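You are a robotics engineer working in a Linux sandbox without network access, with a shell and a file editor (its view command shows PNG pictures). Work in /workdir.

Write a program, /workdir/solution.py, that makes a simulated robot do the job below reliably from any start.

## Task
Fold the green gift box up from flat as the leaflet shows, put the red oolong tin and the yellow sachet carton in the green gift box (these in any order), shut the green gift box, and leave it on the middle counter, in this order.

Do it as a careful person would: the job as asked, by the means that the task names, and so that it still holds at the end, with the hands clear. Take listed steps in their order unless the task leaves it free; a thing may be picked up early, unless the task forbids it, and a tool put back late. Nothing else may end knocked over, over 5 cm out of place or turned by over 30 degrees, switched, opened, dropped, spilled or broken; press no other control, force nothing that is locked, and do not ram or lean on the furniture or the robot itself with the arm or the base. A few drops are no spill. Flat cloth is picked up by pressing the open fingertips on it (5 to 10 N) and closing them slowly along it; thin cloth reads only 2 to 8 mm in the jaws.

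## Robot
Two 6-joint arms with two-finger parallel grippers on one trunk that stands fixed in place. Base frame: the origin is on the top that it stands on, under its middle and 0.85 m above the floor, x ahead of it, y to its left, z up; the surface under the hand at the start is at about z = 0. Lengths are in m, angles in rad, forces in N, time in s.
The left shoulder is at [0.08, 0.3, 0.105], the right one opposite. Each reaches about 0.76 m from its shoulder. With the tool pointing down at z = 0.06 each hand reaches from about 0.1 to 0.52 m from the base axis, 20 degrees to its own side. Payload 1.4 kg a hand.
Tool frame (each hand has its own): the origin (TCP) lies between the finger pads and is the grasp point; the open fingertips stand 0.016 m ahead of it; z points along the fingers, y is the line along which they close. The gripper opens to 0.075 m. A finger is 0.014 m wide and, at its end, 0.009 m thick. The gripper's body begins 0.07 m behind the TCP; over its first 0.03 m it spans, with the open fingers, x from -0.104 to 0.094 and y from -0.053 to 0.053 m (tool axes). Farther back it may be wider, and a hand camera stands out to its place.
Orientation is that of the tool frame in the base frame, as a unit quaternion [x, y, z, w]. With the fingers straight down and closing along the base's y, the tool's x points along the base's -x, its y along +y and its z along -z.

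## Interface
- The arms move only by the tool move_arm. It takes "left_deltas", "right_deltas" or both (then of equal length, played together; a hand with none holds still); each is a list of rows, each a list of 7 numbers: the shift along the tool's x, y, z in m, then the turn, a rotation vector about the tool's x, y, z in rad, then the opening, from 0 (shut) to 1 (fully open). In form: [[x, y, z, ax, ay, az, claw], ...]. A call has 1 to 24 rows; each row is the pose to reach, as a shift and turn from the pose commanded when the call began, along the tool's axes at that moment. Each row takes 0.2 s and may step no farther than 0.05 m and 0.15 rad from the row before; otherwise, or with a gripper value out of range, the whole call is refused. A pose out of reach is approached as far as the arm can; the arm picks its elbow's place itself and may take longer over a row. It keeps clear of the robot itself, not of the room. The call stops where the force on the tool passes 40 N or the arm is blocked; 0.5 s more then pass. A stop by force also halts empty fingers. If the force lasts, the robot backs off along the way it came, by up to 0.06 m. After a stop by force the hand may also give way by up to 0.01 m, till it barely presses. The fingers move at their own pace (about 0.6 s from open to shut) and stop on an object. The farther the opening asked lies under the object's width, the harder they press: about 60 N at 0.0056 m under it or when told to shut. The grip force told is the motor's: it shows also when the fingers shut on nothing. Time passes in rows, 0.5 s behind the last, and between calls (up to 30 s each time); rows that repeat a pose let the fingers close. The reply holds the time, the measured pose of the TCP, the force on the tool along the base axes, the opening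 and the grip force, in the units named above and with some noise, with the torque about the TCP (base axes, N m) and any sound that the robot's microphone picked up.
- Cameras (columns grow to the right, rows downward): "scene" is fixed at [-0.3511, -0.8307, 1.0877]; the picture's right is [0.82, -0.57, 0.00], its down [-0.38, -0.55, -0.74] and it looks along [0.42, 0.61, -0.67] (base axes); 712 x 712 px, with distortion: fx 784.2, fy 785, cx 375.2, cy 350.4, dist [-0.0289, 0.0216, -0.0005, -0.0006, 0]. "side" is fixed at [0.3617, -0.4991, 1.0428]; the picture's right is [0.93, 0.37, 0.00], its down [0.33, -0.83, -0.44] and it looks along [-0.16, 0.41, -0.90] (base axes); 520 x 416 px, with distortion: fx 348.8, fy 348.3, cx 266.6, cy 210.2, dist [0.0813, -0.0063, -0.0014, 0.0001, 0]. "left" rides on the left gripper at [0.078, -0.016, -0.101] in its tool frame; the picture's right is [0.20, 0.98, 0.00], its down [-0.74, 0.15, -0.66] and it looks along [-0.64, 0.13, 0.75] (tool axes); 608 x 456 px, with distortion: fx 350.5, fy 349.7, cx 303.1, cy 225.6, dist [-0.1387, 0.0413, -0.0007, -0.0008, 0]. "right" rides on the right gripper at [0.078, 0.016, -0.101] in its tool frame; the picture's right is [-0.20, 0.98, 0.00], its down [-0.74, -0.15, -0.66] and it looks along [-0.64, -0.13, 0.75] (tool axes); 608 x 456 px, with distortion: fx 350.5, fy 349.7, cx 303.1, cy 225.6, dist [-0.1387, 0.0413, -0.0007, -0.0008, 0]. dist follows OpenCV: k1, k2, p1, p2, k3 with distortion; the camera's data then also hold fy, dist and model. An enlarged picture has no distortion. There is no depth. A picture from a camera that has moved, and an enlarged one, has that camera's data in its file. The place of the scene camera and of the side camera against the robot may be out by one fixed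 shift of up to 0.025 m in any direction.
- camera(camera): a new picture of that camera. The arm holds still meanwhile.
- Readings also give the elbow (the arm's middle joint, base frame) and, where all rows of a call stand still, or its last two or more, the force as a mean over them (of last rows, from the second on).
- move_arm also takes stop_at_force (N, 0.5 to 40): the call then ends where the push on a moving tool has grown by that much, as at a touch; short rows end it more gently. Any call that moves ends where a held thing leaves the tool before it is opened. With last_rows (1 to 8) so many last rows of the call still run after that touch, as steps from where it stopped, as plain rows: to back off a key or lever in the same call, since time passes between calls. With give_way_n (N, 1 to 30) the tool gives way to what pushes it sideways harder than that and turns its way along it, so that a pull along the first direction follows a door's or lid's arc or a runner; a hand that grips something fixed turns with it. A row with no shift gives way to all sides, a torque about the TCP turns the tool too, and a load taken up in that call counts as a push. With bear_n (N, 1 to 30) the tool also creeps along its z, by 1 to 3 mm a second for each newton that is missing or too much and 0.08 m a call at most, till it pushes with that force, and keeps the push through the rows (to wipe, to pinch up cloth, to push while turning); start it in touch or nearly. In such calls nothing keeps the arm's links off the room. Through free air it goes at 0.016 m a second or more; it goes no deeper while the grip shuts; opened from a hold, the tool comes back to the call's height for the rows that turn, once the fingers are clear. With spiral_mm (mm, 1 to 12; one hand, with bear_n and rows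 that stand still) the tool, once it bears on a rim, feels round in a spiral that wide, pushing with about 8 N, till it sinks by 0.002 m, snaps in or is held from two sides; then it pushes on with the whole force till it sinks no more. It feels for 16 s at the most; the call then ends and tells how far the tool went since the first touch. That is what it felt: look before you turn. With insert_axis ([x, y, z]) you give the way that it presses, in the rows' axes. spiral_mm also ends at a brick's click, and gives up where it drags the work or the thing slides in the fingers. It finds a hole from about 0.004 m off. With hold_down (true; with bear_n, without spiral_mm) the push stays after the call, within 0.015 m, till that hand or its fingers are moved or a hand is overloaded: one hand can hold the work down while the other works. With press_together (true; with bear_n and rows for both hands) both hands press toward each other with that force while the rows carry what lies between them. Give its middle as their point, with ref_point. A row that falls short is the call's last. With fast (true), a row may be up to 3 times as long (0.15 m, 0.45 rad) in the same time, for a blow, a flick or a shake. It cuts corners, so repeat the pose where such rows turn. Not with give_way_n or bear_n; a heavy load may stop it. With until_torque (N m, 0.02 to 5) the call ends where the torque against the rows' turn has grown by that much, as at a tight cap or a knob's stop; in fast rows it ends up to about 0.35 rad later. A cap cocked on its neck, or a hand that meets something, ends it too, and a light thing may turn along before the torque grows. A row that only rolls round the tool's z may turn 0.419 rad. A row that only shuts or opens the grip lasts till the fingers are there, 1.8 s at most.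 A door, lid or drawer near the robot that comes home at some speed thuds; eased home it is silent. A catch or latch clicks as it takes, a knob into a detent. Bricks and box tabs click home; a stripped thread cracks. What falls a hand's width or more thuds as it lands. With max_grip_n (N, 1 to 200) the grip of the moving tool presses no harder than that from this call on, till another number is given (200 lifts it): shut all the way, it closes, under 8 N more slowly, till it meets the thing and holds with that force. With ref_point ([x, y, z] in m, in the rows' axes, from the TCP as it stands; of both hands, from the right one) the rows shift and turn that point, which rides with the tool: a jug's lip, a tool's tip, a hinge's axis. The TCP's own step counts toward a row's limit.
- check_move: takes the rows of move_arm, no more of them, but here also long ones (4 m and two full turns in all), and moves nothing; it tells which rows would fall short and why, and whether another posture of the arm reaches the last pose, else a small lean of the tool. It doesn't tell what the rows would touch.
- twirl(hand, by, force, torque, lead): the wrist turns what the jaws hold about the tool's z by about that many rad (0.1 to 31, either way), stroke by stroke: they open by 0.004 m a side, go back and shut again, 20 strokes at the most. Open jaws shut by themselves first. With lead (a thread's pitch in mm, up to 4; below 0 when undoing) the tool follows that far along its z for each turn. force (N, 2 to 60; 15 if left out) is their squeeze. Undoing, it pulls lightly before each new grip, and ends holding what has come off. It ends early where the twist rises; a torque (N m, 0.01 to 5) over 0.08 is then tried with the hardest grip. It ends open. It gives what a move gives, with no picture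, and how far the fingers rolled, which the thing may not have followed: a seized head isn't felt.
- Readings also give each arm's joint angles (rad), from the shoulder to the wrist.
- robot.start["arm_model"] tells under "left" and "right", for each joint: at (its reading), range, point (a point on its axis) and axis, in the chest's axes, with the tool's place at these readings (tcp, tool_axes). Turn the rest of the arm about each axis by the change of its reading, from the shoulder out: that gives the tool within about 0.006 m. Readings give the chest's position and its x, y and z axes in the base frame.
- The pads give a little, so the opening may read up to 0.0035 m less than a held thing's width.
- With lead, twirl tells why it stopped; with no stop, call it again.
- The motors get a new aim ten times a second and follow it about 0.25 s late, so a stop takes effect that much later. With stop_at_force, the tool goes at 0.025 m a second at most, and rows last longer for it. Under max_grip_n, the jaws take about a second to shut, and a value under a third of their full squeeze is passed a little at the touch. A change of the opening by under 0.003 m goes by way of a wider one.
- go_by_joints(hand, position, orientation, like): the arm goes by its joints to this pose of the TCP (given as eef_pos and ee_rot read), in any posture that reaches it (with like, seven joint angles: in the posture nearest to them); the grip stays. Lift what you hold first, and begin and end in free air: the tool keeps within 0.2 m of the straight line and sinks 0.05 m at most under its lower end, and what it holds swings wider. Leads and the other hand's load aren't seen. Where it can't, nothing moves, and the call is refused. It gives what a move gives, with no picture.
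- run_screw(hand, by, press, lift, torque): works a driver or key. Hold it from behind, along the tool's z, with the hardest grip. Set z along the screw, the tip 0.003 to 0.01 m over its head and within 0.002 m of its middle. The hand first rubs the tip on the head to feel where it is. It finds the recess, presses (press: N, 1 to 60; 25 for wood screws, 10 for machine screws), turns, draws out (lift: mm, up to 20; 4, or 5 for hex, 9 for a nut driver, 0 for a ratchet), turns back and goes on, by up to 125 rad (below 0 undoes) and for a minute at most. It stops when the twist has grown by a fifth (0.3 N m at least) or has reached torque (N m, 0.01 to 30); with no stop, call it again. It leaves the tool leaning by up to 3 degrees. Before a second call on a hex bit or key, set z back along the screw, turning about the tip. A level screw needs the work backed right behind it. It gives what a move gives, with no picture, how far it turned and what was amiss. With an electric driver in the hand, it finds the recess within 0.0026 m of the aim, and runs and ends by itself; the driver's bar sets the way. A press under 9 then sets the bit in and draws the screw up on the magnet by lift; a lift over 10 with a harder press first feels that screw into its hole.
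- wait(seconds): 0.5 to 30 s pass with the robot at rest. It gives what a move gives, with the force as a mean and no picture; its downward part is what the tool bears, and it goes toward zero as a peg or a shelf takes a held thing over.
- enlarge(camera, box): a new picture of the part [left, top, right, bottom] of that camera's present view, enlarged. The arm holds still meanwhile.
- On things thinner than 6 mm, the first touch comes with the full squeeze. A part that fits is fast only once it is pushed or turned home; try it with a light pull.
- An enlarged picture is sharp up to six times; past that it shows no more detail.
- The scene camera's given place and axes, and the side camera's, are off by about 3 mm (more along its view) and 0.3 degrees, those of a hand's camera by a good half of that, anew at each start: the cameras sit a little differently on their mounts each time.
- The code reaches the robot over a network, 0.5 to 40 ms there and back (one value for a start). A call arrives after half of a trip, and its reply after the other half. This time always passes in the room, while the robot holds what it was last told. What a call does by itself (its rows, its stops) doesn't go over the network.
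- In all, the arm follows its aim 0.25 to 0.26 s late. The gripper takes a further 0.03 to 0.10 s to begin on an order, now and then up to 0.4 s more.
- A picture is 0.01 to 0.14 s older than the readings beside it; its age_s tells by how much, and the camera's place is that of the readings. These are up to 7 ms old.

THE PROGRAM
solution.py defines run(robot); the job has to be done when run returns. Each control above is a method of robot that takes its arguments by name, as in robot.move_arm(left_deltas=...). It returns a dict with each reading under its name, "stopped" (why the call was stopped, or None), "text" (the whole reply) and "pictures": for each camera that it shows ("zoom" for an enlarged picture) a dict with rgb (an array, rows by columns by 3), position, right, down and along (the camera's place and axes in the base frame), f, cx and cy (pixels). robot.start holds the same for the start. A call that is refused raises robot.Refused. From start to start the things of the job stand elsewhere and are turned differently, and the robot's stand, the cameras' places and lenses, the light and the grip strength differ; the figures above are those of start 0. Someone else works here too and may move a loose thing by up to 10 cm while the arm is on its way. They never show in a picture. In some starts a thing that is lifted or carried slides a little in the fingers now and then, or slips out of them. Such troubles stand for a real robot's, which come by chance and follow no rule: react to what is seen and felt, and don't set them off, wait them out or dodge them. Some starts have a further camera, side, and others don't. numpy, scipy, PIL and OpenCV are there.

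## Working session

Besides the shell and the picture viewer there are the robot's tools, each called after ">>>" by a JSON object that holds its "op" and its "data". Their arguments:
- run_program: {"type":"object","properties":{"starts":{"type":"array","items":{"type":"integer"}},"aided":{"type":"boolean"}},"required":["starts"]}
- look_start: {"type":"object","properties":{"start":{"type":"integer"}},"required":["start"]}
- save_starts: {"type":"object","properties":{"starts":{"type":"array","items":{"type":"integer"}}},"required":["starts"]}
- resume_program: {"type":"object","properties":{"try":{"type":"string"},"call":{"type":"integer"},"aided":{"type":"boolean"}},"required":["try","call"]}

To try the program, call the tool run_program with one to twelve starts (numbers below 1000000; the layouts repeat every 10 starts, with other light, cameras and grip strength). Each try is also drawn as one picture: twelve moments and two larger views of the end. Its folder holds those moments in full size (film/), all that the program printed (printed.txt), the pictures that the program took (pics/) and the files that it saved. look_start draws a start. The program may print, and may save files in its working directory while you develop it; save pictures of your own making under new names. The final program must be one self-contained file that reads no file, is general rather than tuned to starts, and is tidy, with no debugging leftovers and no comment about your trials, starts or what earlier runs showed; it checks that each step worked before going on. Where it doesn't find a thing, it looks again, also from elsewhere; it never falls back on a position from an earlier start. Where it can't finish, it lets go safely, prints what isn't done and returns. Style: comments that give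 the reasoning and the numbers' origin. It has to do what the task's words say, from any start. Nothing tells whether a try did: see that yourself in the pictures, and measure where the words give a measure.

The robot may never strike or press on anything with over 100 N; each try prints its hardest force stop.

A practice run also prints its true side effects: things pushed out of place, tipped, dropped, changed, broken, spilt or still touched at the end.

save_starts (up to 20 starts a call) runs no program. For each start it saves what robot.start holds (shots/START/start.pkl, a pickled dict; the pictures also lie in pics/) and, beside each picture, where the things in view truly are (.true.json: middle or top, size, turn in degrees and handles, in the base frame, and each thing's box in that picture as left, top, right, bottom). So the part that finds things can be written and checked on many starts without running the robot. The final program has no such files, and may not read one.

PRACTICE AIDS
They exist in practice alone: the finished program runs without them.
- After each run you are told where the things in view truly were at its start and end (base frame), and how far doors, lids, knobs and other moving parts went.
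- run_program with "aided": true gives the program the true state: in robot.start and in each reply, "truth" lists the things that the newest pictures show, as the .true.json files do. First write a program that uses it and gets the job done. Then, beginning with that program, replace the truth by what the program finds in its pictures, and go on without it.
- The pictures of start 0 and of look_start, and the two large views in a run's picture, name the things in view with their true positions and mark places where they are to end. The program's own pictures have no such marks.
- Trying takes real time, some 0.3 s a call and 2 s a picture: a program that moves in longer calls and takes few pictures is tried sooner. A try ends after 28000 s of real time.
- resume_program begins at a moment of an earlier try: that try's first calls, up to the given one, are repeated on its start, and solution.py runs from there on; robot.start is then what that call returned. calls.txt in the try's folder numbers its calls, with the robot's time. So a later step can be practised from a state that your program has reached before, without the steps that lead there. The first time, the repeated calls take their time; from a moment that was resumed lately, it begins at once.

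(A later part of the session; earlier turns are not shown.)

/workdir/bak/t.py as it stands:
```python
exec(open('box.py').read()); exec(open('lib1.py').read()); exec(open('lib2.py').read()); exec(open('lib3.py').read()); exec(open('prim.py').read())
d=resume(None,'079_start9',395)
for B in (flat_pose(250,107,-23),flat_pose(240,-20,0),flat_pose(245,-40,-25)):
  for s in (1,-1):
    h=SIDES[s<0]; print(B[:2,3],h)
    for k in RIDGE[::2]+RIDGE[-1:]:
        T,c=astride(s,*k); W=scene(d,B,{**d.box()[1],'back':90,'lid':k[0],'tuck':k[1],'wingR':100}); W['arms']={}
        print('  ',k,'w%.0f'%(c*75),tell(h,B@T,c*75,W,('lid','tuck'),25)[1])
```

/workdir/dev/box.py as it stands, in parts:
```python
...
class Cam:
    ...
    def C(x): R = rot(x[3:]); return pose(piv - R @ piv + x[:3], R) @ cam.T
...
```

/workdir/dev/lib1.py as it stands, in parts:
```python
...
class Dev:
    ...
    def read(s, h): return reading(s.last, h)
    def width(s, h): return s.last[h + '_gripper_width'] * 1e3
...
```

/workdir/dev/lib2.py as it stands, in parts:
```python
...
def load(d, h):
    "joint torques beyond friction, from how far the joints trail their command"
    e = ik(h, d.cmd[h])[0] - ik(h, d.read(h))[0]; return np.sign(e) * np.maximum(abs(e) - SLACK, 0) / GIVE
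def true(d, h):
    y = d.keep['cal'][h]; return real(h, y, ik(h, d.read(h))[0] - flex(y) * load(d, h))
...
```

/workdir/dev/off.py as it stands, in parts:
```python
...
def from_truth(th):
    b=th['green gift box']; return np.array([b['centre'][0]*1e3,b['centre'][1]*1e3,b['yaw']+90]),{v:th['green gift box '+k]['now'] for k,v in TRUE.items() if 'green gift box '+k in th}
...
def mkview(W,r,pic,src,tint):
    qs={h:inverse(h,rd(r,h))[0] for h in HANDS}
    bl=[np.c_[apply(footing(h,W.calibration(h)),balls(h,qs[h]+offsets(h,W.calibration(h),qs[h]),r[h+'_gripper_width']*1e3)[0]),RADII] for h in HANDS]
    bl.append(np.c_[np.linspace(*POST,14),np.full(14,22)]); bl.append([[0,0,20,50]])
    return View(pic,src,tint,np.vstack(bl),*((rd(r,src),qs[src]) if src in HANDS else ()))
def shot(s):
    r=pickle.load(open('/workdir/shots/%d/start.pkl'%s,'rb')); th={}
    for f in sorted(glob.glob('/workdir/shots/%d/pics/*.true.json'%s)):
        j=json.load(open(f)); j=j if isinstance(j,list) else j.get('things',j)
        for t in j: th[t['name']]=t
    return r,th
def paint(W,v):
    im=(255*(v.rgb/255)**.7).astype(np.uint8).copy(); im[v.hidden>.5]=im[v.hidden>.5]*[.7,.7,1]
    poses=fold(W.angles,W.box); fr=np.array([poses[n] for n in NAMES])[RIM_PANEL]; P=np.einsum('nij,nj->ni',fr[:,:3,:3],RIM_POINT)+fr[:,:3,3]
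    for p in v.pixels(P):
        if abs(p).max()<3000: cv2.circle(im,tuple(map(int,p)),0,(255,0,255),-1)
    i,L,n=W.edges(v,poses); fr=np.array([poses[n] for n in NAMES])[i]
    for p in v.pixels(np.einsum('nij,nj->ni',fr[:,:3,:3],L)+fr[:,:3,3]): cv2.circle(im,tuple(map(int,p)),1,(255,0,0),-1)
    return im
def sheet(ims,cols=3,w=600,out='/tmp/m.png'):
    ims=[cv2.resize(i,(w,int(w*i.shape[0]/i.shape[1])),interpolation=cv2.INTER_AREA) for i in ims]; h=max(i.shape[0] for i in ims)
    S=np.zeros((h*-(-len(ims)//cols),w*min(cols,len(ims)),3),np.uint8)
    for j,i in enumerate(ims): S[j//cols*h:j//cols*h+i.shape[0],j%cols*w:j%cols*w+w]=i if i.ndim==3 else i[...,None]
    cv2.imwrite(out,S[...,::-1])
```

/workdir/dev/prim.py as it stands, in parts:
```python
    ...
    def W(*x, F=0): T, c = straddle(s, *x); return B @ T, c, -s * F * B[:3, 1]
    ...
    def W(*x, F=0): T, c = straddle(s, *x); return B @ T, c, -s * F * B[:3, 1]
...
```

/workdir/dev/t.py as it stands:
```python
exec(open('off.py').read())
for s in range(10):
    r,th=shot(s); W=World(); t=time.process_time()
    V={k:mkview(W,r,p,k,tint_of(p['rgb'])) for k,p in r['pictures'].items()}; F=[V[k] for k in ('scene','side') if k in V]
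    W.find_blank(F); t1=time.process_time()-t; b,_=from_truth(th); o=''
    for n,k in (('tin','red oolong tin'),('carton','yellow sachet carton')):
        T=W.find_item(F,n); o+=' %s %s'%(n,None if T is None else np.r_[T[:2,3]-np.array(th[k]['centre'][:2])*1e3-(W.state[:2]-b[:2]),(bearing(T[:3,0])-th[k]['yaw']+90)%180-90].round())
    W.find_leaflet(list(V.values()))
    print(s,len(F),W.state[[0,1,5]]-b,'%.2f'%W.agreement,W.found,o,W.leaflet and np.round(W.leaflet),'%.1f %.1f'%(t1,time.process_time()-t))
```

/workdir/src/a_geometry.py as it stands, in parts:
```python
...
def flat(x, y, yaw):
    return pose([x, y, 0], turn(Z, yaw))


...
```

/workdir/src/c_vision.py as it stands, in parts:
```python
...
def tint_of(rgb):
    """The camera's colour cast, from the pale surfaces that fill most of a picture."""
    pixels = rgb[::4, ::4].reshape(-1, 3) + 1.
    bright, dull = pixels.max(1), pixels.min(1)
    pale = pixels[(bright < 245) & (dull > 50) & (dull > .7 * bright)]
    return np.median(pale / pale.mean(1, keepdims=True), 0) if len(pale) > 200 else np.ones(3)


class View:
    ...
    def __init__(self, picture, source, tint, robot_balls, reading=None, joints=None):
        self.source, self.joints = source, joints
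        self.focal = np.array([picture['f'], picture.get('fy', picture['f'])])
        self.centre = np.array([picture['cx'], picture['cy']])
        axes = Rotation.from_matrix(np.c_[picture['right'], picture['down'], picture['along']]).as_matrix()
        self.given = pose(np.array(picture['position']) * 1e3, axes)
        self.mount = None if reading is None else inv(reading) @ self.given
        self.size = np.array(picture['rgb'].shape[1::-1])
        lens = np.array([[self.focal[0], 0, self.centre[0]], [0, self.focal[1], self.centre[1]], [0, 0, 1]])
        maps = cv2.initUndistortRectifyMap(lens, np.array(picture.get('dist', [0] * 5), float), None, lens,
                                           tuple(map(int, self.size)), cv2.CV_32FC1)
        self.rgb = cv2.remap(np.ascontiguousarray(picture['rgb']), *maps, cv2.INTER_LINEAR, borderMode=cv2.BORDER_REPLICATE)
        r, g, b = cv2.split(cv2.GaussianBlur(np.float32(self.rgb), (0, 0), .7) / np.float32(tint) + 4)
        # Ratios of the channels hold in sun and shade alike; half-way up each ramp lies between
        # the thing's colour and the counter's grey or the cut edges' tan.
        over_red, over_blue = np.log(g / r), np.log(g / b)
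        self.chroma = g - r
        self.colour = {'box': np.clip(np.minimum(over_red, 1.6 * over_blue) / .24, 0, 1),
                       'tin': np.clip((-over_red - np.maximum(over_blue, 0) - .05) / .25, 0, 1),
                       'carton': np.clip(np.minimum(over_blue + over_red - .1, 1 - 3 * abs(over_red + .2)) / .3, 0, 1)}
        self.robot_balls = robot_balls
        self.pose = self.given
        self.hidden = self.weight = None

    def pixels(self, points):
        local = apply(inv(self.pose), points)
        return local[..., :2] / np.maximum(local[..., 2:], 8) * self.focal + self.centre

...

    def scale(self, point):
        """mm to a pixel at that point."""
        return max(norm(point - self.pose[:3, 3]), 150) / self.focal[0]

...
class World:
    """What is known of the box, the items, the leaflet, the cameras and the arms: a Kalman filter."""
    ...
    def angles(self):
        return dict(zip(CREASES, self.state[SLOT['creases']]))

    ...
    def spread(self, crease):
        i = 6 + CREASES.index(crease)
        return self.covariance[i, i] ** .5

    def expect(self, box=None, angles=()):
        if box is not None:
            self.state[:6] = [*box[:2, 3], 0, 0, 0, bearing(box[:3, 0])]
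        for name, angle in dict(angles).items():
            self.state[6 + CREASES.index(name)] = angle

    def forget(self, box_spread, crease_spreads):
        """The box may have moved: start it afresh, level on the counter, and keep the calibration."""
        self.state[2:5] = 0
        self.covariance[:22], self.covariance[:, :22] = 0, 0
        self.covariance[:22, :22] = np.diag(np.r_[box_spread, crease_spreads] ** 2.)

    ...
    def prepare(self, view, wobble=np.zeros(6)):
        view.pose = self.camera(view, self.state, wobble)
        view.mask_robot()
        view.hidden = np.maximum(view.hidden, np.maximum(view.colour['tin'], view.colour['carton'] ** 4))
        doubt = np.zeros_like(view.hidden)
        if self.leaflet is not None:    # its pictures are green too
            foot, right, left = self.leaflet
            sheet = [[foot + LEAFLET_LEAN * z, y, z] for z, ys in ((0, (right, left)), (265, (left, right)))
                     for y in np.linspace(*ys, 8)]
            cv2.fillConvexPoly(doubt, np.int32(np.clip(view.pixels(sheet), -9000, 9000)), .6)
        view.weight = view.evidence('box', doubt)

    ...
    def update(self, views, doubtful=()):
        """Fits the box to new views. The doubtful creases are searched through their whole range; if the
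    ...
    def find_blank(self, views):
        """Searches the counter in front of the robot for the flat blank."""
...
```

View /tmp/m.png

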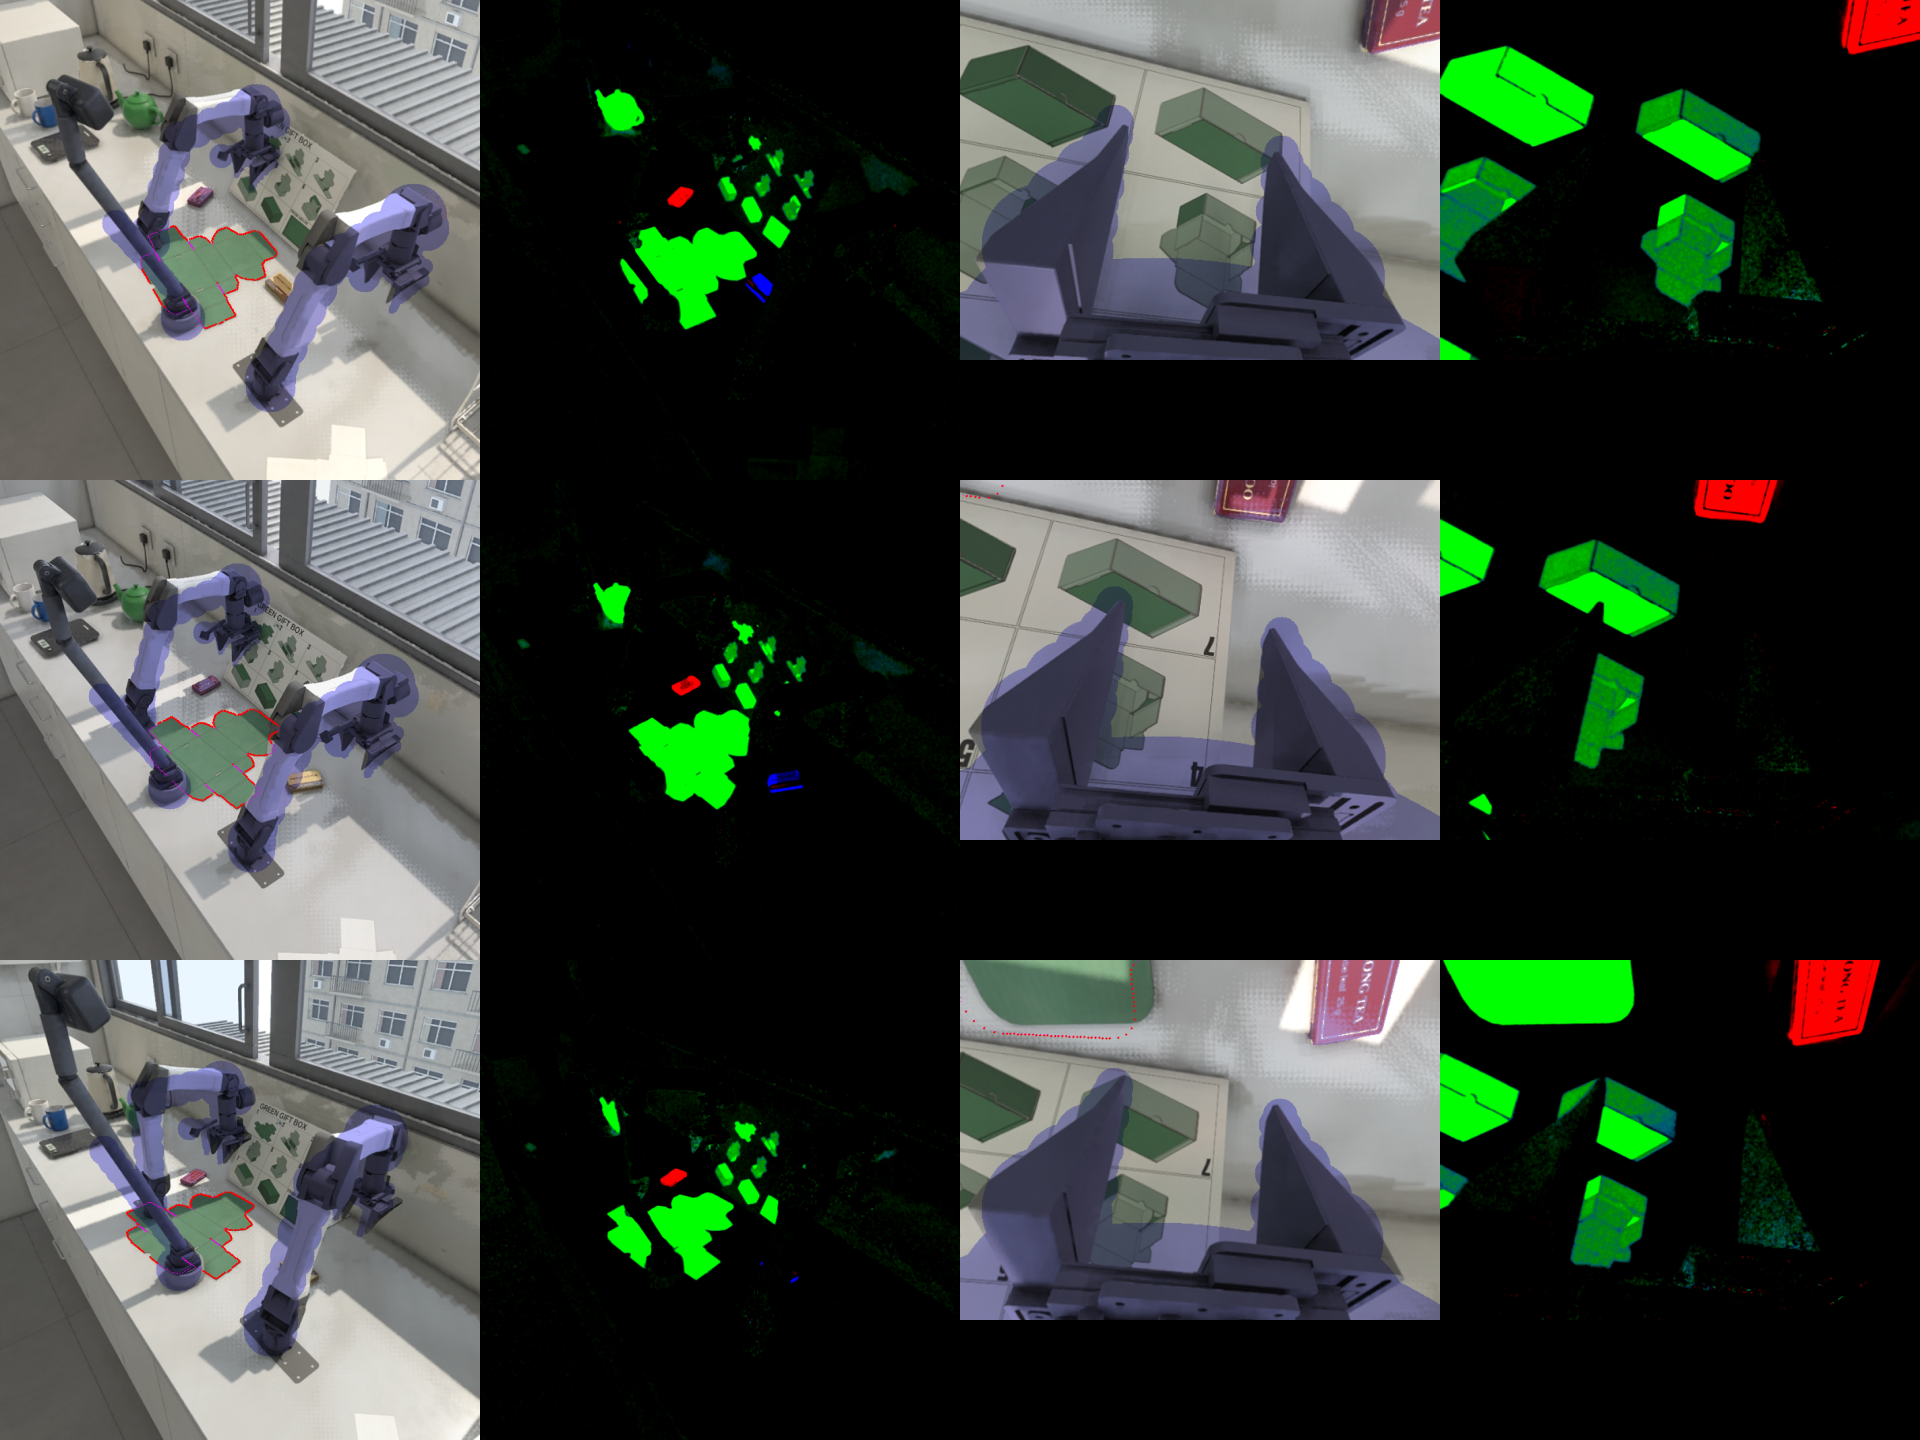

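```bash
cd /workdir/dev; python - <<'E'
exec(open('off.py').read())
ims=[]
for s in range(10):
    r,th=shot(s); W=World()
    for k in ('scene','side'):
        p=r['pictures'][k]; v=mkview(W,r,p,k,tint_of(p['rgb']))
        j=json.load(open('/workdir/shots/%d/pics/000_%s.true.json'%(s,k))) if os.path.exists('/workdir/shots/%d/pics/000_%s.true.json'%(s,k)) else None
        c=v.pixels(np.array(th['yellow sachet carton']['centre'])*1e3).astype(int); h=45 if k=='scene' else 28
        cr=lambda im: cv2.resize(im[c[1]-h:c[1]+h,c[0]-h:c[0]+h],(180,180),interpolation=cv2.INTER_CUBIC)
        ims.append(np.vstack([cr(v.rgb),cr(np.uint8(255*np.dstack([v.colour['tin'],v.colour['box'],v.colour['carton']])))]))
sheet(ims,10,180)
E
ls /workdir/runs | tail -12; ls /workdir/runs/076_start9 /workdir/runs/076_start9/pics | head -30
```

```text
071_start9
072_start9
073_start9
074_start9
075_start9
076_start9
077_start9
078_start9
079_start9
080_start9
081_start9
082_start9
/workdir/runs/076_start9:
calls.txt
film
film.png
log.pkl
pics
printed.txt
solution.py

/workdir/runs/076_start9/pics:
383_zoom.json
383_zoom.png
395_right.json
395_right.png
408_left.json
408_left.png
418_right.json
418_right.png
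422_zoom.json
422_zoom.png
424_zoom.json
424_zoom.png
426_zoom.json
426_zoom.png
428_zoom.json
428_zoom.png
430_zoom.json
430_zoom.png
435_zoom.json
435_zoom.png
```

View /tmp/m.png

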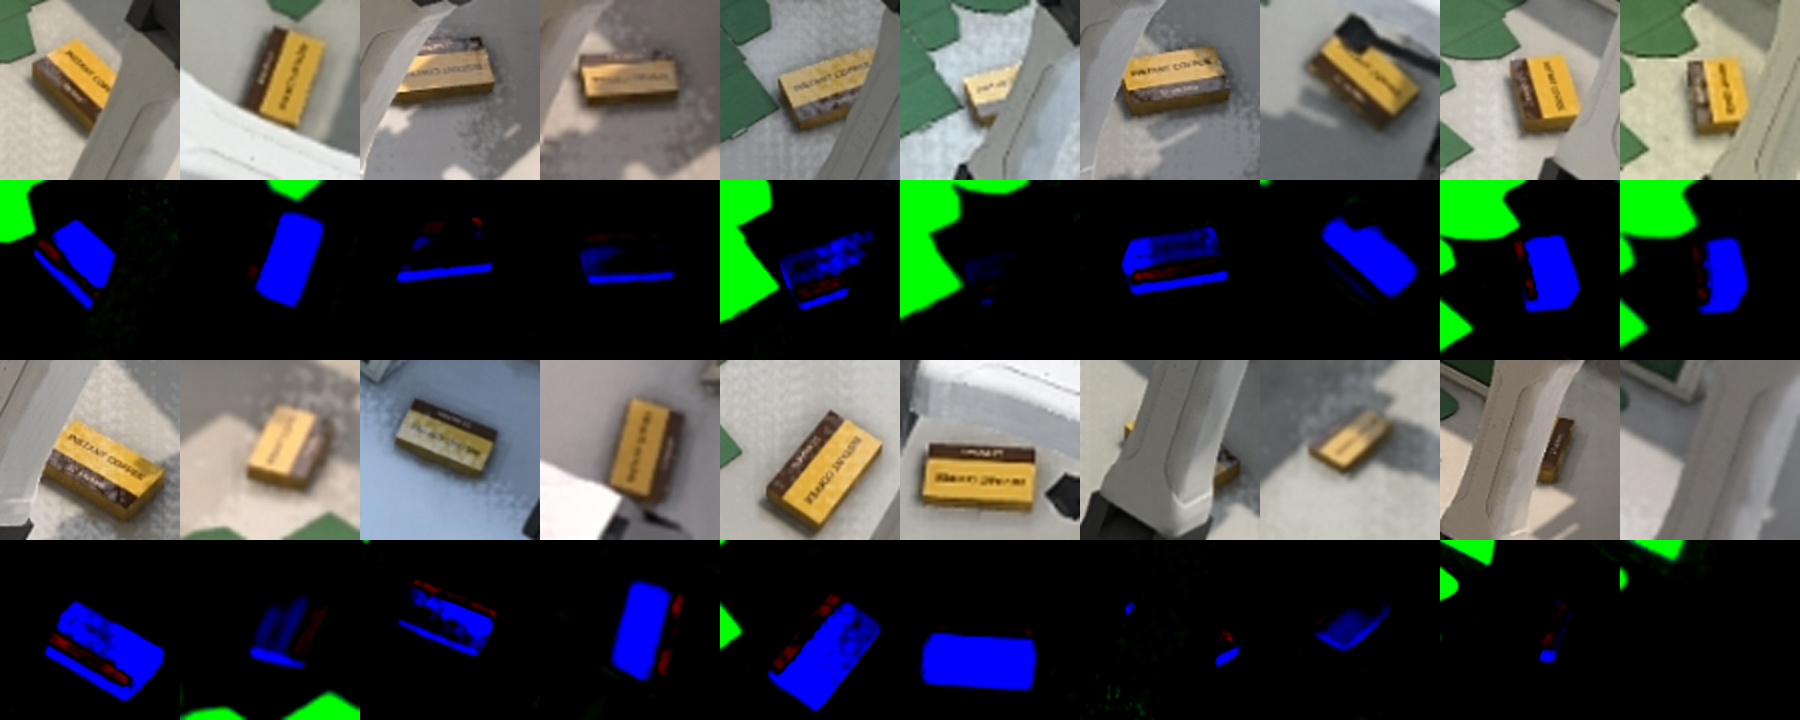

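```bash
cd /workdir/dev; python - <<'E'
p='/workdir/src/c_vision.py'; s=open(p).read()
s=s.replace("""'carton': np.clip(np.minimum(over_blue + over_red - .1, 1 - 3 * abs(over_red + .2)) / .3, 0, 1)}""","""'carton': np.clip(np.minimum(over_blue - over_red - .14, np.minimum(3 * over_blue, .25 - 3 * over_red)) / .25, 0, 1)}""")
s=s.replace("np.maximum(view.colour['tin'], view.colour['carton'] ** 4))","view.solid('tin', 'carton'))")
s=s.replace("""    def scale(self, point):""","""    def solid(self, *things):
        \"\"\"Where these things' colours fill more than a cut edge's width.\"\"\"
        return cv2.morphologyEx(np.max([self.colour[thing] for thing in things], 0), cv2.MORPH_OPEN, np.ones((9, 9)))

    def scale(self, point):""")
open(p,'w').write(s)
exec(open('off.py').read())
ims=[]
for s in range(10):
    r,th=shot(s); W=World()
    for k in ('scene','side'):
        p=r['pictures'][k]; v=mkview(W,r,p,k,tint_of(p['rgb']))
        c=v.pixels(np.array(th['yellow sachet carton']['centre'])*1e3).astype(int); h=130 if k=='scene' else 80
        cr=lambda im: cv2.resize(im[max(0,c[1]-h):c[1]+h,max(0,c[0]-h):c[0]+h],(180,180),interpolation=cv2.INTER_CUBIC)
        ims.append(np.vstack([cr(v.rgb),cr(np.uint8(255*np.dstack([v.colour['tin'],v.colour['box'],v.colour['carton']])))]))
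sheet(ims,10,180)
E
python t.py
```

```text
0 2 [ 5.5 21.6  0.2] 0.91 614  tin [ 2.  3. -3.] carton [ 0.  3. -4.] [416.   4. 384.] 2.4 3.3
1 2 [ 7.8 28.  -0.2] 0.90 554  tin [-6.  6.  6.] carton [-6.  3.  3.] [428. -38. 348.] 1.9 2.9
2 2 [19.6 -8.8 -0. ] 0.89 563  tin [ -4.  -3. -13.] carton [-0. -3.  3.] [428. -83. 294.] 2.1 3.0
3 2 [ 3.  16.5  0.4] 0.80 445  tin [-2. -3. 14.] carton [-2.  1.  3.] [412. -38. 326.] 1.9 2.7
4 2 [  4.3 -10.3   0.3] 0.90 615  tin [-4.  0. -5.] carton [ 2. -6. -5.] [424. -39. 330.] 2.0 2.9
5 2 [ -5.4 -25.7  -0.5] 0.78 383  tin [1. 0. 2.] carton [-0. -5.  1.] [ 408. -152.  276.] 1.9 3.1
6 2 [ 5.3 18.5 -0.5] 0.88 605  tin [4. 1. 5.] carton [-1. -8.  2.] [416.  28. 436.] 1.8 2.7
7 2 [ -3.  -21.    0.5] 0.90 469  tin [-2.  0.  2.] carton [ 1. -0.  2.] [400. -14. 378.] 1.5 2.0
8 2 [ 10.2 -12.7  -0.4] 0.92 580  tin [ 1. -0.  1.] carton [ 13. 574. -50.] [384.  64. 318.] 1.0 1.5
9 2 [15.6  3.8  0.1] 0.91 632  tin [-1.  5. -8.] carton [-81. 481. -87.] [420. -74. 318.] 1.0 1.5
```

View /tmp/m.png

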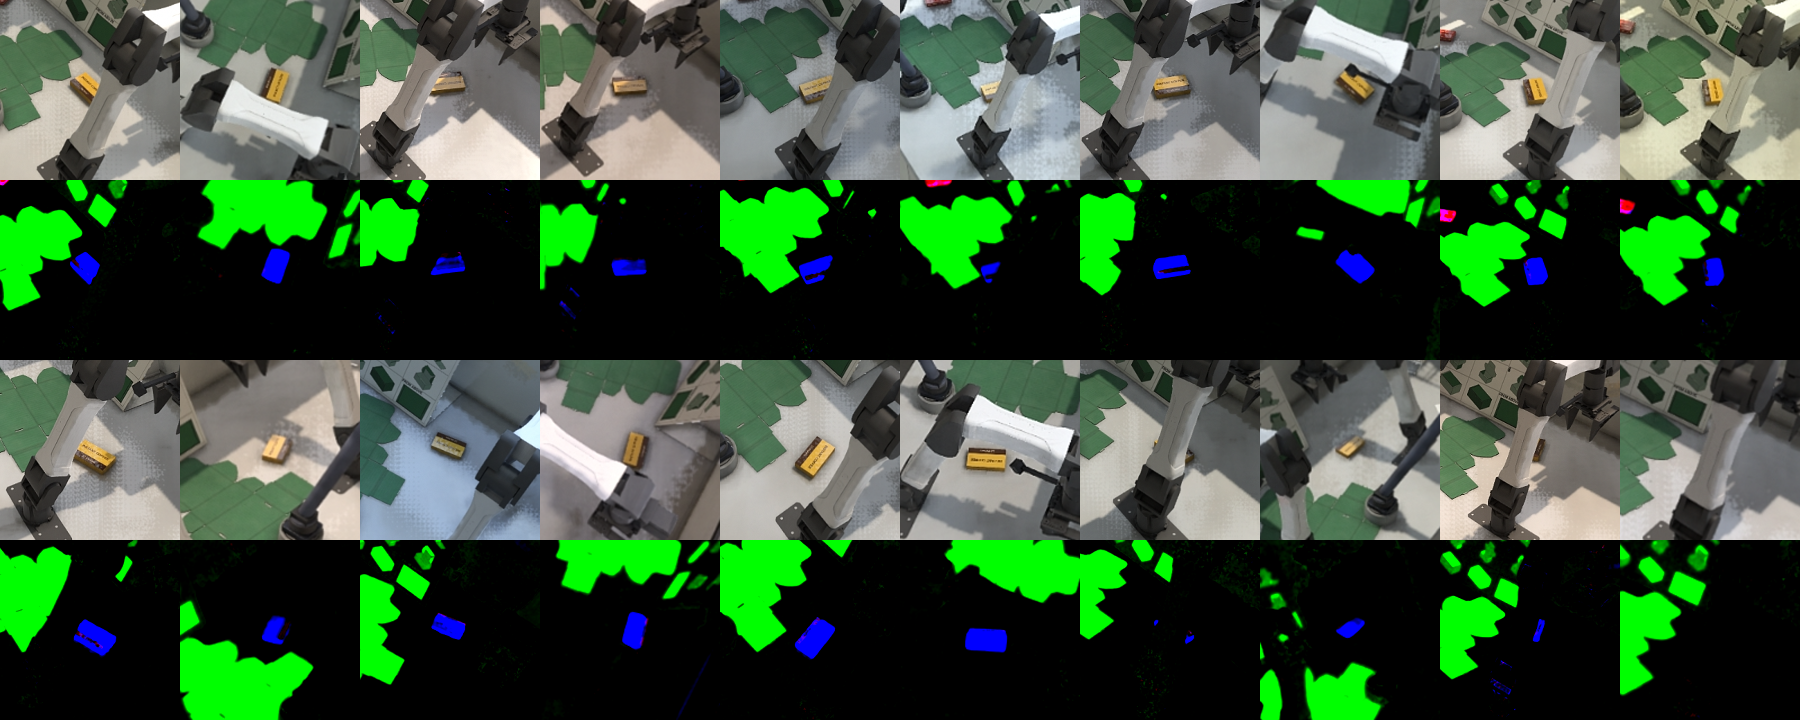

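```bash
cd /workdir/dev; python - <<'E'
p='/workdir/src/c_vision.py'; s=open(p).read()
a=s.index("        self.colour = {'box'"); b=s.index("        self.robot_balls = robot_balls")
s=s[:a]+"""        ramps = {'box': np.minimum(over_red, 1.6 * over_blue),
                 'tin': -over_red - 1.5 * np.maximum(over_blue, 0) - .05,
                 'carton': np.min([over_blue - over_red - .14, 4 * over_blue + 2.2 * over_red, .25 - 3 * over_red], 0)}
        self.colour = {thing: np.clip(ramp / .24, 0, 1) for thing, ramp in ramps.items()}
"""+s[b:]
open(p,'w').write(s)
E
python t.py
cat > hist.py <<'E'
exec(open('off.py').read())
def episodes(runs):
    "(name, picture, reading, truth) for all pictures of these runs"
    for run in runs:
        f=glob.glob('/workdir/runs/%s*'%run)[0]; log=pickle.load(open(f+'/log.pkl','rb')); P=sorted(glob.glob(f+'/pics/*.png'))
        E=[]; th={}; last=None
        for e in log:
            if 'left_eef_pos' in e: last=e
            for t in e.get('truth',[]) or []: th[t['name']]=t
            if e['what'] in ('camera','enlarge'): E.append((e['n'],last,dict(th)))
        P=[p for p in P if not os.path.basename(p).startswith('000')]
        for p,(n,r,t) in zip(P,E[-len(P):]):
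            j=json.load(open(p[:-3]+'json')); j['rgb']=cv2.imread(p)[...,::-1].copy(); yield p[14:],j,r,t
if __name__=='__main__':
    for p,j,r,t in episodes(['076']): print(p,{k:v for k,v in j.items() if k!='rgb'}); break
E
python hist.py; for r in 028 033 037 043 066 067 068 074 075 076 079 082; do echo $r $(ls /workdir/runs/${r}_start9/pics/*.png | sed 's/.*_//' | sort | uniq -c); done
```

```text
0 2 [ 5.5 21.6  0.2] 0.91 614  tin [ 0.  2. -1.] carton [ 0.  3. -4.] [416.   4. 384.] 2.2 3.0
1 2 [ 7.8 28.  -0.2] 0.90 554  tin [-5.  6. -4.] carton [-6.  3.  3.] [428. -38. 348.] 1.3 1.8
2 2 [19.6 -8.8 -0. ] 0.89 563  tin [ -4.  -2. -13.] carton [ 1. -1.  7.] [428. -83. 294.] 0.9 1.4
3 2 [ 3.  16.5  0.4] 0.80 445  tin [-2. -3. 14.] carton [-2.  1.  3.] [412. -38. 326.] 1.1 1.5
4 2 [  4.3 -10.3   0.3] 0.90 615  tin [  2.  -1. -25.] carton [-0. -7. -5.] [424. -39. 330.] 1.4 2.4
5 2 [ -5.4 -25.7  -0.5] 0.78 383  tin [0. 1. 2.] carton [ 0. -5.  1.] [ 408. -152.  276.] 1.9 2.8
6 2 [ 5.3 18.5 -0.5] 0.88 605  tin [3. 2. 5.] carton [-5. -8.  6.] [416.  28. 436.] 2.1 3.1
7 2 [ -3.  -21.    0.5] 0.90 469  tin [-2. -2. -2.] carton [ 1. -0.  2.] [400. -14. 378.] 2.0 3.0
8 2 [ 10.2 -12.7  -0.4] 0.92 580  tin [0. 2. 3.] carton [-6.  5. -4.] [384.  64. 318.] 2.2 3.2
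9 2 [15.6  3.8  0.1] 0.91 632  tin [-5.  1.  2.] carton [-6. -1.  1.] [420. -74. 318.] 2.1 2.9
076_start9/pics/383_zoom.png {'position': [-0.8657, -1.0414, 1.1793], 'right': [0.6814, -0.7319, 0.0], 'down': [-0.4206, -0.3916, -0.8184], 'along': [0.599, 0.5577, -0.5747], 'f': 3558.1, 'cx': 421.4, 'cy': 282.7, 'age_s': 0.1}
028 11 left.png 1 right.png 1 scene.png 1 side.png 2 zoom.png
033 4 left.png 4 zoom.png
037 6 zoom.png
043 9 left.png 1 right.png 9 zoom.png
066 3 left.png 2 zoom.png
067 17 left.png 2 right.png 8 zoom.png
068 9 left.png 3 zoom.png
074 5 left.png 9 right.png 9 zoom.png
075 1 left.png 7 right.png 2 zoom.png
076 1 left.png 2 right.png 7 zoom.png
079 1 left.png 1 right.png 27 zoom.png
082 17 zoom.png
```

```bash
cd /workdir/dev; cat > t3.py <<'E'
from hist import *
r,th=shot(9); W=World(); T={k:tint_of(p['rgb']) for k,p in r['pictures'].items()}
V={k:mkview(W,r,p,k,T[k]) for k,p in r['pictures'].items()}; W.find_blank([V['scene']])
b,a=from_truth(th); W.state[22:24]+=b[:2]-W.state[:2]; W.state[[0,1,5]]=b; W.forget([.05,.05,.05,.03,.03,.02],np.full(16,.2)); print(W.fit([V['scene']],W.state.copy()),W.state[22:28])
W.leaflet=(404,-74,318); S,C=W.state.copy(),W.covariance.copy(); rng=np.random.default_rng(0); ims=[]
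for p,j,r,t in episodes(sys.argv[1].split(',')):
    if 'zoom' not in p: continue
    b,a=from_truth(t); W.state,W.covariance=S.copy(),C.copy(); v=mkview(W,r,j,'scene',T['scene'])
    D=[n for n in CREASES if abs(a.get(n,0))>3 and rng.random()<.3]
    W.expect(flat(*(b+rng.normal(size=3)*[3,3,1.5])),{n:a.get(n,0)+rng.normal()*(20 if n in D else 2) for n in CREASES}); t0=time.process_time()
    W.update([v],D); e={n:round(W.angles[n]-a.get(n,0)) for n in CREASES if abs(W.angles[n]-a.get(n,0))>5}
    print(p[:3],p[-12:-9],'%.2f'%W.agreement,W.found,W.state[[0,1,5]]-b,' '.join('%s%s:%d/%d(%.0f)'%('*'*(n in D),n,x,a.get(n,0),W.spread(n)) for n,x in e.items()),'%.1fs'%(time.process_time()-t0)); ims.append(paint(W,v))
sheet(ims[::max(1,len(ims)//11)][:12],4,480)
E
python t3.py 037,043,067,074,076,082
```

```text
0.9287749287749287 [-15.1  -0.3  -7.    0.3  -0.   -0.3]
037 085 0.66 191 [ 5.8  6.5 -1.1] *tuck:-23/61(6) 1.5s
037 087 0.65 184 [ 0.3 -0.   0. ]  1.5s
037 096 0.66 211 [ 0.7  0.8 -0. ] *wingR:34/-9(8) 1.5s
037 098 0.64 184 [0.7 0.7 0. ] lid:51/-2(3) wingL:-18/0(2) 1.6s
037 101 0.59 125 [0.5 0.8 0.1] *wingR:-14/-9(8) 1.3s
037 106 0.63 204 [ 0.3  0.3 -0.1] *tuck:45/45(1) 1.4s
043 086 0.68 169 [8.  6.1 0.6] lid:164/2(2) front earL:6/0(2) wingL:13/0(2) front earR:-6/0(2) back earR:-8/0(2) wingR:63/-9(8) outerR:-12/0(2) topR:8/1(5) 1.4s
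043 088 0.56 171 [-0.8 -1.3 -0.1] *wingR:18/-9(8) 1.5s
043 122 0.78 180 [-0.3 -1.6  0.3] *tuck:6/50(8) 0.2s
043 135 0.90 299 [ 0.6 -0.3 -0.2] wingR:6/-2(4) 0.2s
043 137 0.95 319 [ 0.4 -1.  -0.1]  0.2s
043 139 0.93 244 [-0.3  0.   0.3]  0.1s
043 141 0.81 141 [2.  1.9 0.7]  0.1s
043 145 0.91 301 [ 2.8  1.9 -0.1]  0.2s
043 147 0.86 303 [ 1.6  1.1 -0.1] *wingR:75/-5(8) 0.1s
067 189 0.94 235 [ 2.4 -1.3 -0.1]  0.2s
067 196 0.86 228 [ 0.3  0.5 -0.4] *tuck:-25/49(2) 0.2s
067 208 0.81 64 [-1.2  1.1 -0.6] *tuck:-6/49(8) 0.1s
067 228 0.88 237 [ 0.1 -0.2  0.3] *front earR:147/-10(8) 0.2s
067 239 0.82 195 [-0.4 -1.1  0.2] *front earL:169/-10(7) *back earR:-8/-14(8) 0.2s
067 250 0.90 227 [-0.9 -1.2  0.3] *back earR:24/-14(8) 0.1s
067 266 0.87 160 [ 3.5  5.4 -1.8]  0.2s
067 294 0.84 139 [-0.4 -0.2  0. ] *innerL:-31/71(4) 0.2s
074 274 0.88 194 [ 3.3  4.5 -1.3] back:10/76(1) *topL:-8/20(4) innerL:5/1(3) 0.2s
074 276 0.84 176 [ 3.3  5.5 -2. ] *front:46/89(8) *outerR:-6/3(2) 0.3s
074 293 0.84 79 [ 0.2 -1.3  0.1] *front earL:-23/89(8) *back earR:-11/-13(8) 0.1s
074 301 0.73 123 [1.6 1.7 0.9] *front earL:-28/89(5) *innerL:19/94(8) *wingR:97/-5(8) 0.2s
074 312 0.72 31 [-1.2 -0.6  0.4] lid:-5/0(4) 0.1s
074 326 0.77 103 [-1.8 -3.3 -0.8] *front earL:66/89(6) *front earR:170/-10(8) *back earR:9/-13(8) 0.5s
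074 335 0.80 114 [-0.3 -0.7 -0.1] *back earL:-61/89(8) *back earR:20/84(8) 0.2s
074 345 0.84 87 [-0.6 -1.4 -0.2] *back earL:-42/89(8) 0.1s
074 360 0.75 91 [-2.7 -1.4 -0.1] back:15/85(2) lid:20/0(3) tuck:-6/39(6) *front earL:-22/89(8) *back earL:-102/89(8) wingL:78/0(8) *outerL:-22/89(8) *back earR:-24/89(2) outerR:-11/58(1) 1.3s
076 383 0.81 70 [ 2.7  2.3 -0.5]  0.1s
076 422 0.74 37 [ 1.   3.3 -0.3] lid:6/0(5) front earL:-19/89(8) front earR:61/89(8) back earR:-12/89(8) *outerR:20/89(8) 1.3s
076 424 0.73 38 [1.  5.7 0. ] tuck:-22/51(8) front earL:-13/89(8) *wingL:7/15(6) *topL:10/83(8) front earR:-113/89(8) back earR:-16/89(8) *outerR:10/89(8) *topR:13/93(8) 1.8s
076 426 0.72 44 [ 2.3  6.9 -1.1] front:-6/90(2) *back:5/86(2) 0.4s
076 428 0.75 41 [ 2.5  5.5 -0.6] *front:-6/91(3) tuck:-50/51(8) *topL:-14/83(7) *innerL:-6/95(7) *front earR:62/89(8) *outerR:10/89(8) 1.8s
076 430 0.82 49 [-0.2  0.4 -0.5] tuck:-18/51(8) front earL:-7/89(8) *wingL:14/8(7) front earR:62/89(8) *outerR:-28/89(8) *topR:-37/93(8) 1.5s
076 435 0.75 88 [5.6 7.1 0.7] *front:-10/91(2) *tuck:-20/51(1) *outerL:7/89(2) *topL:-52/83(5) *back earR:-46/89(8) 0.3s
082 475 0.46 44 [3.5 3.2 0.2] *back:-64/88(8) lid:51/-1(8) *back earL:49/89(8) innerL:-8/95(5) *front earR:35/89(8) *back earR:7/89(8) *wingR:17/81(8) topR:-109/91(8) innerR:-60/87(8) 1.4s
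082 476 0.57 54 [-0.3 -0.4  0. ] *back:-46/88(8) *tuck:-74/50(8) *front earR:31/89(5) *outerR:71/89(8) 1.2s
082 480 0.80 119 [-0.9 -0.8  0.1] *back earL:-21/89(8) *innerL:30/95(8) *front earR:37/89(6) 0.5s
082 482 0.83 106 [-0.9 -1.3 -0.1] *wingR:-39/81(8) 0.2s
082 484 0.76 109 [-2.4 -1.3  0.3] *front earL:-11/89(8) *back earL:-32/89(3) *outerL:7/89(2) *innerL:56/95(3) *back earR:-45/89(8) 0.3s
082 487 0.69 71 [1.9 2.4 0.2] *tuck:-141/117(8) front earR:56/89(8) back earR:11/89(8) *wingR:-45/81(8) topR:-95/91(8) 1.4s
082 489 0.78 84 [-3.  -1.   0.5] *front earL:-9/89(8) *back earL:-23/89(8) *outerL:7/89(2) *topL:-20/83(8) *front earR:67/89(8) *outerR:-49/89(1) *topR:10/91(8) 1.2s
082 491 0.73 65 [-0.4 -0.3  0.1] *tuck:6/120(2) *topR:-104/91(8) 0.8s
082 493 0.74 42 [1.5 1.4 0.2] *wingR:54/87(8) 0.1s
082 495 0.77 48 [-0.   0.1  0.1] *lid:84/60(8) *wingR:-20/88(8) *topR:19/91(5) *innerR:-10/87(6) 0.2s
082 498 0.64 24 [-0.5 -1.7 -1.2] *tuck:-38/108(2) *front earL:20/89(8) *back earL:-47/89(8) *wingL:19/93(8) *innerL:6/95(8) *front earR:7/89(8) 1.4s
082 500 0.72 41 [-2.5 -1.9 -0.2] back:16/91(4) lid:-53/59(7) *tuck:-99/106(7) front earL:71/89(2) *back earL:9/89(8) outerL:-6/89(8) front earR:9/89(8) *back earR:11/89(8) wingR:-113/88(8) *topR:-18/91(8) *innerR:24/87(8) 1.5s
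082 502 0.62 33 [-0.2  0.3  0.1] *lid:27/74(8) *back earL:-17/89(8) *front earR:67/89(8) *topR:6/91(8) 1.3s
082 504 0.71 27 [ 1.  -0.7 -1. ] lid:12/88(8) *tuck:19/91(8) *front earL:-17/89(8) *back earL:-25/89(8) topR:8/91(6) 1.0s
082 507 0.62 21 [0.8 1.3 0. ] *back earL:-15/89(8) 1.0s
082 509 0.57 24 [ 0.6 -1.2  0.1] *lid:-107/91(8) *back earL:-103/89(8) *wingL:67/93(8) *front earR:71/89(8) *outerR:34/89(8) *innerR:6/87(8) 1.4s
082 512 0.83 98 [ 0.5  0.6 -0.1] *innerL:-17/95(8) *wingR:17/89(8) *topR:-28/91(8) 0.5s
```

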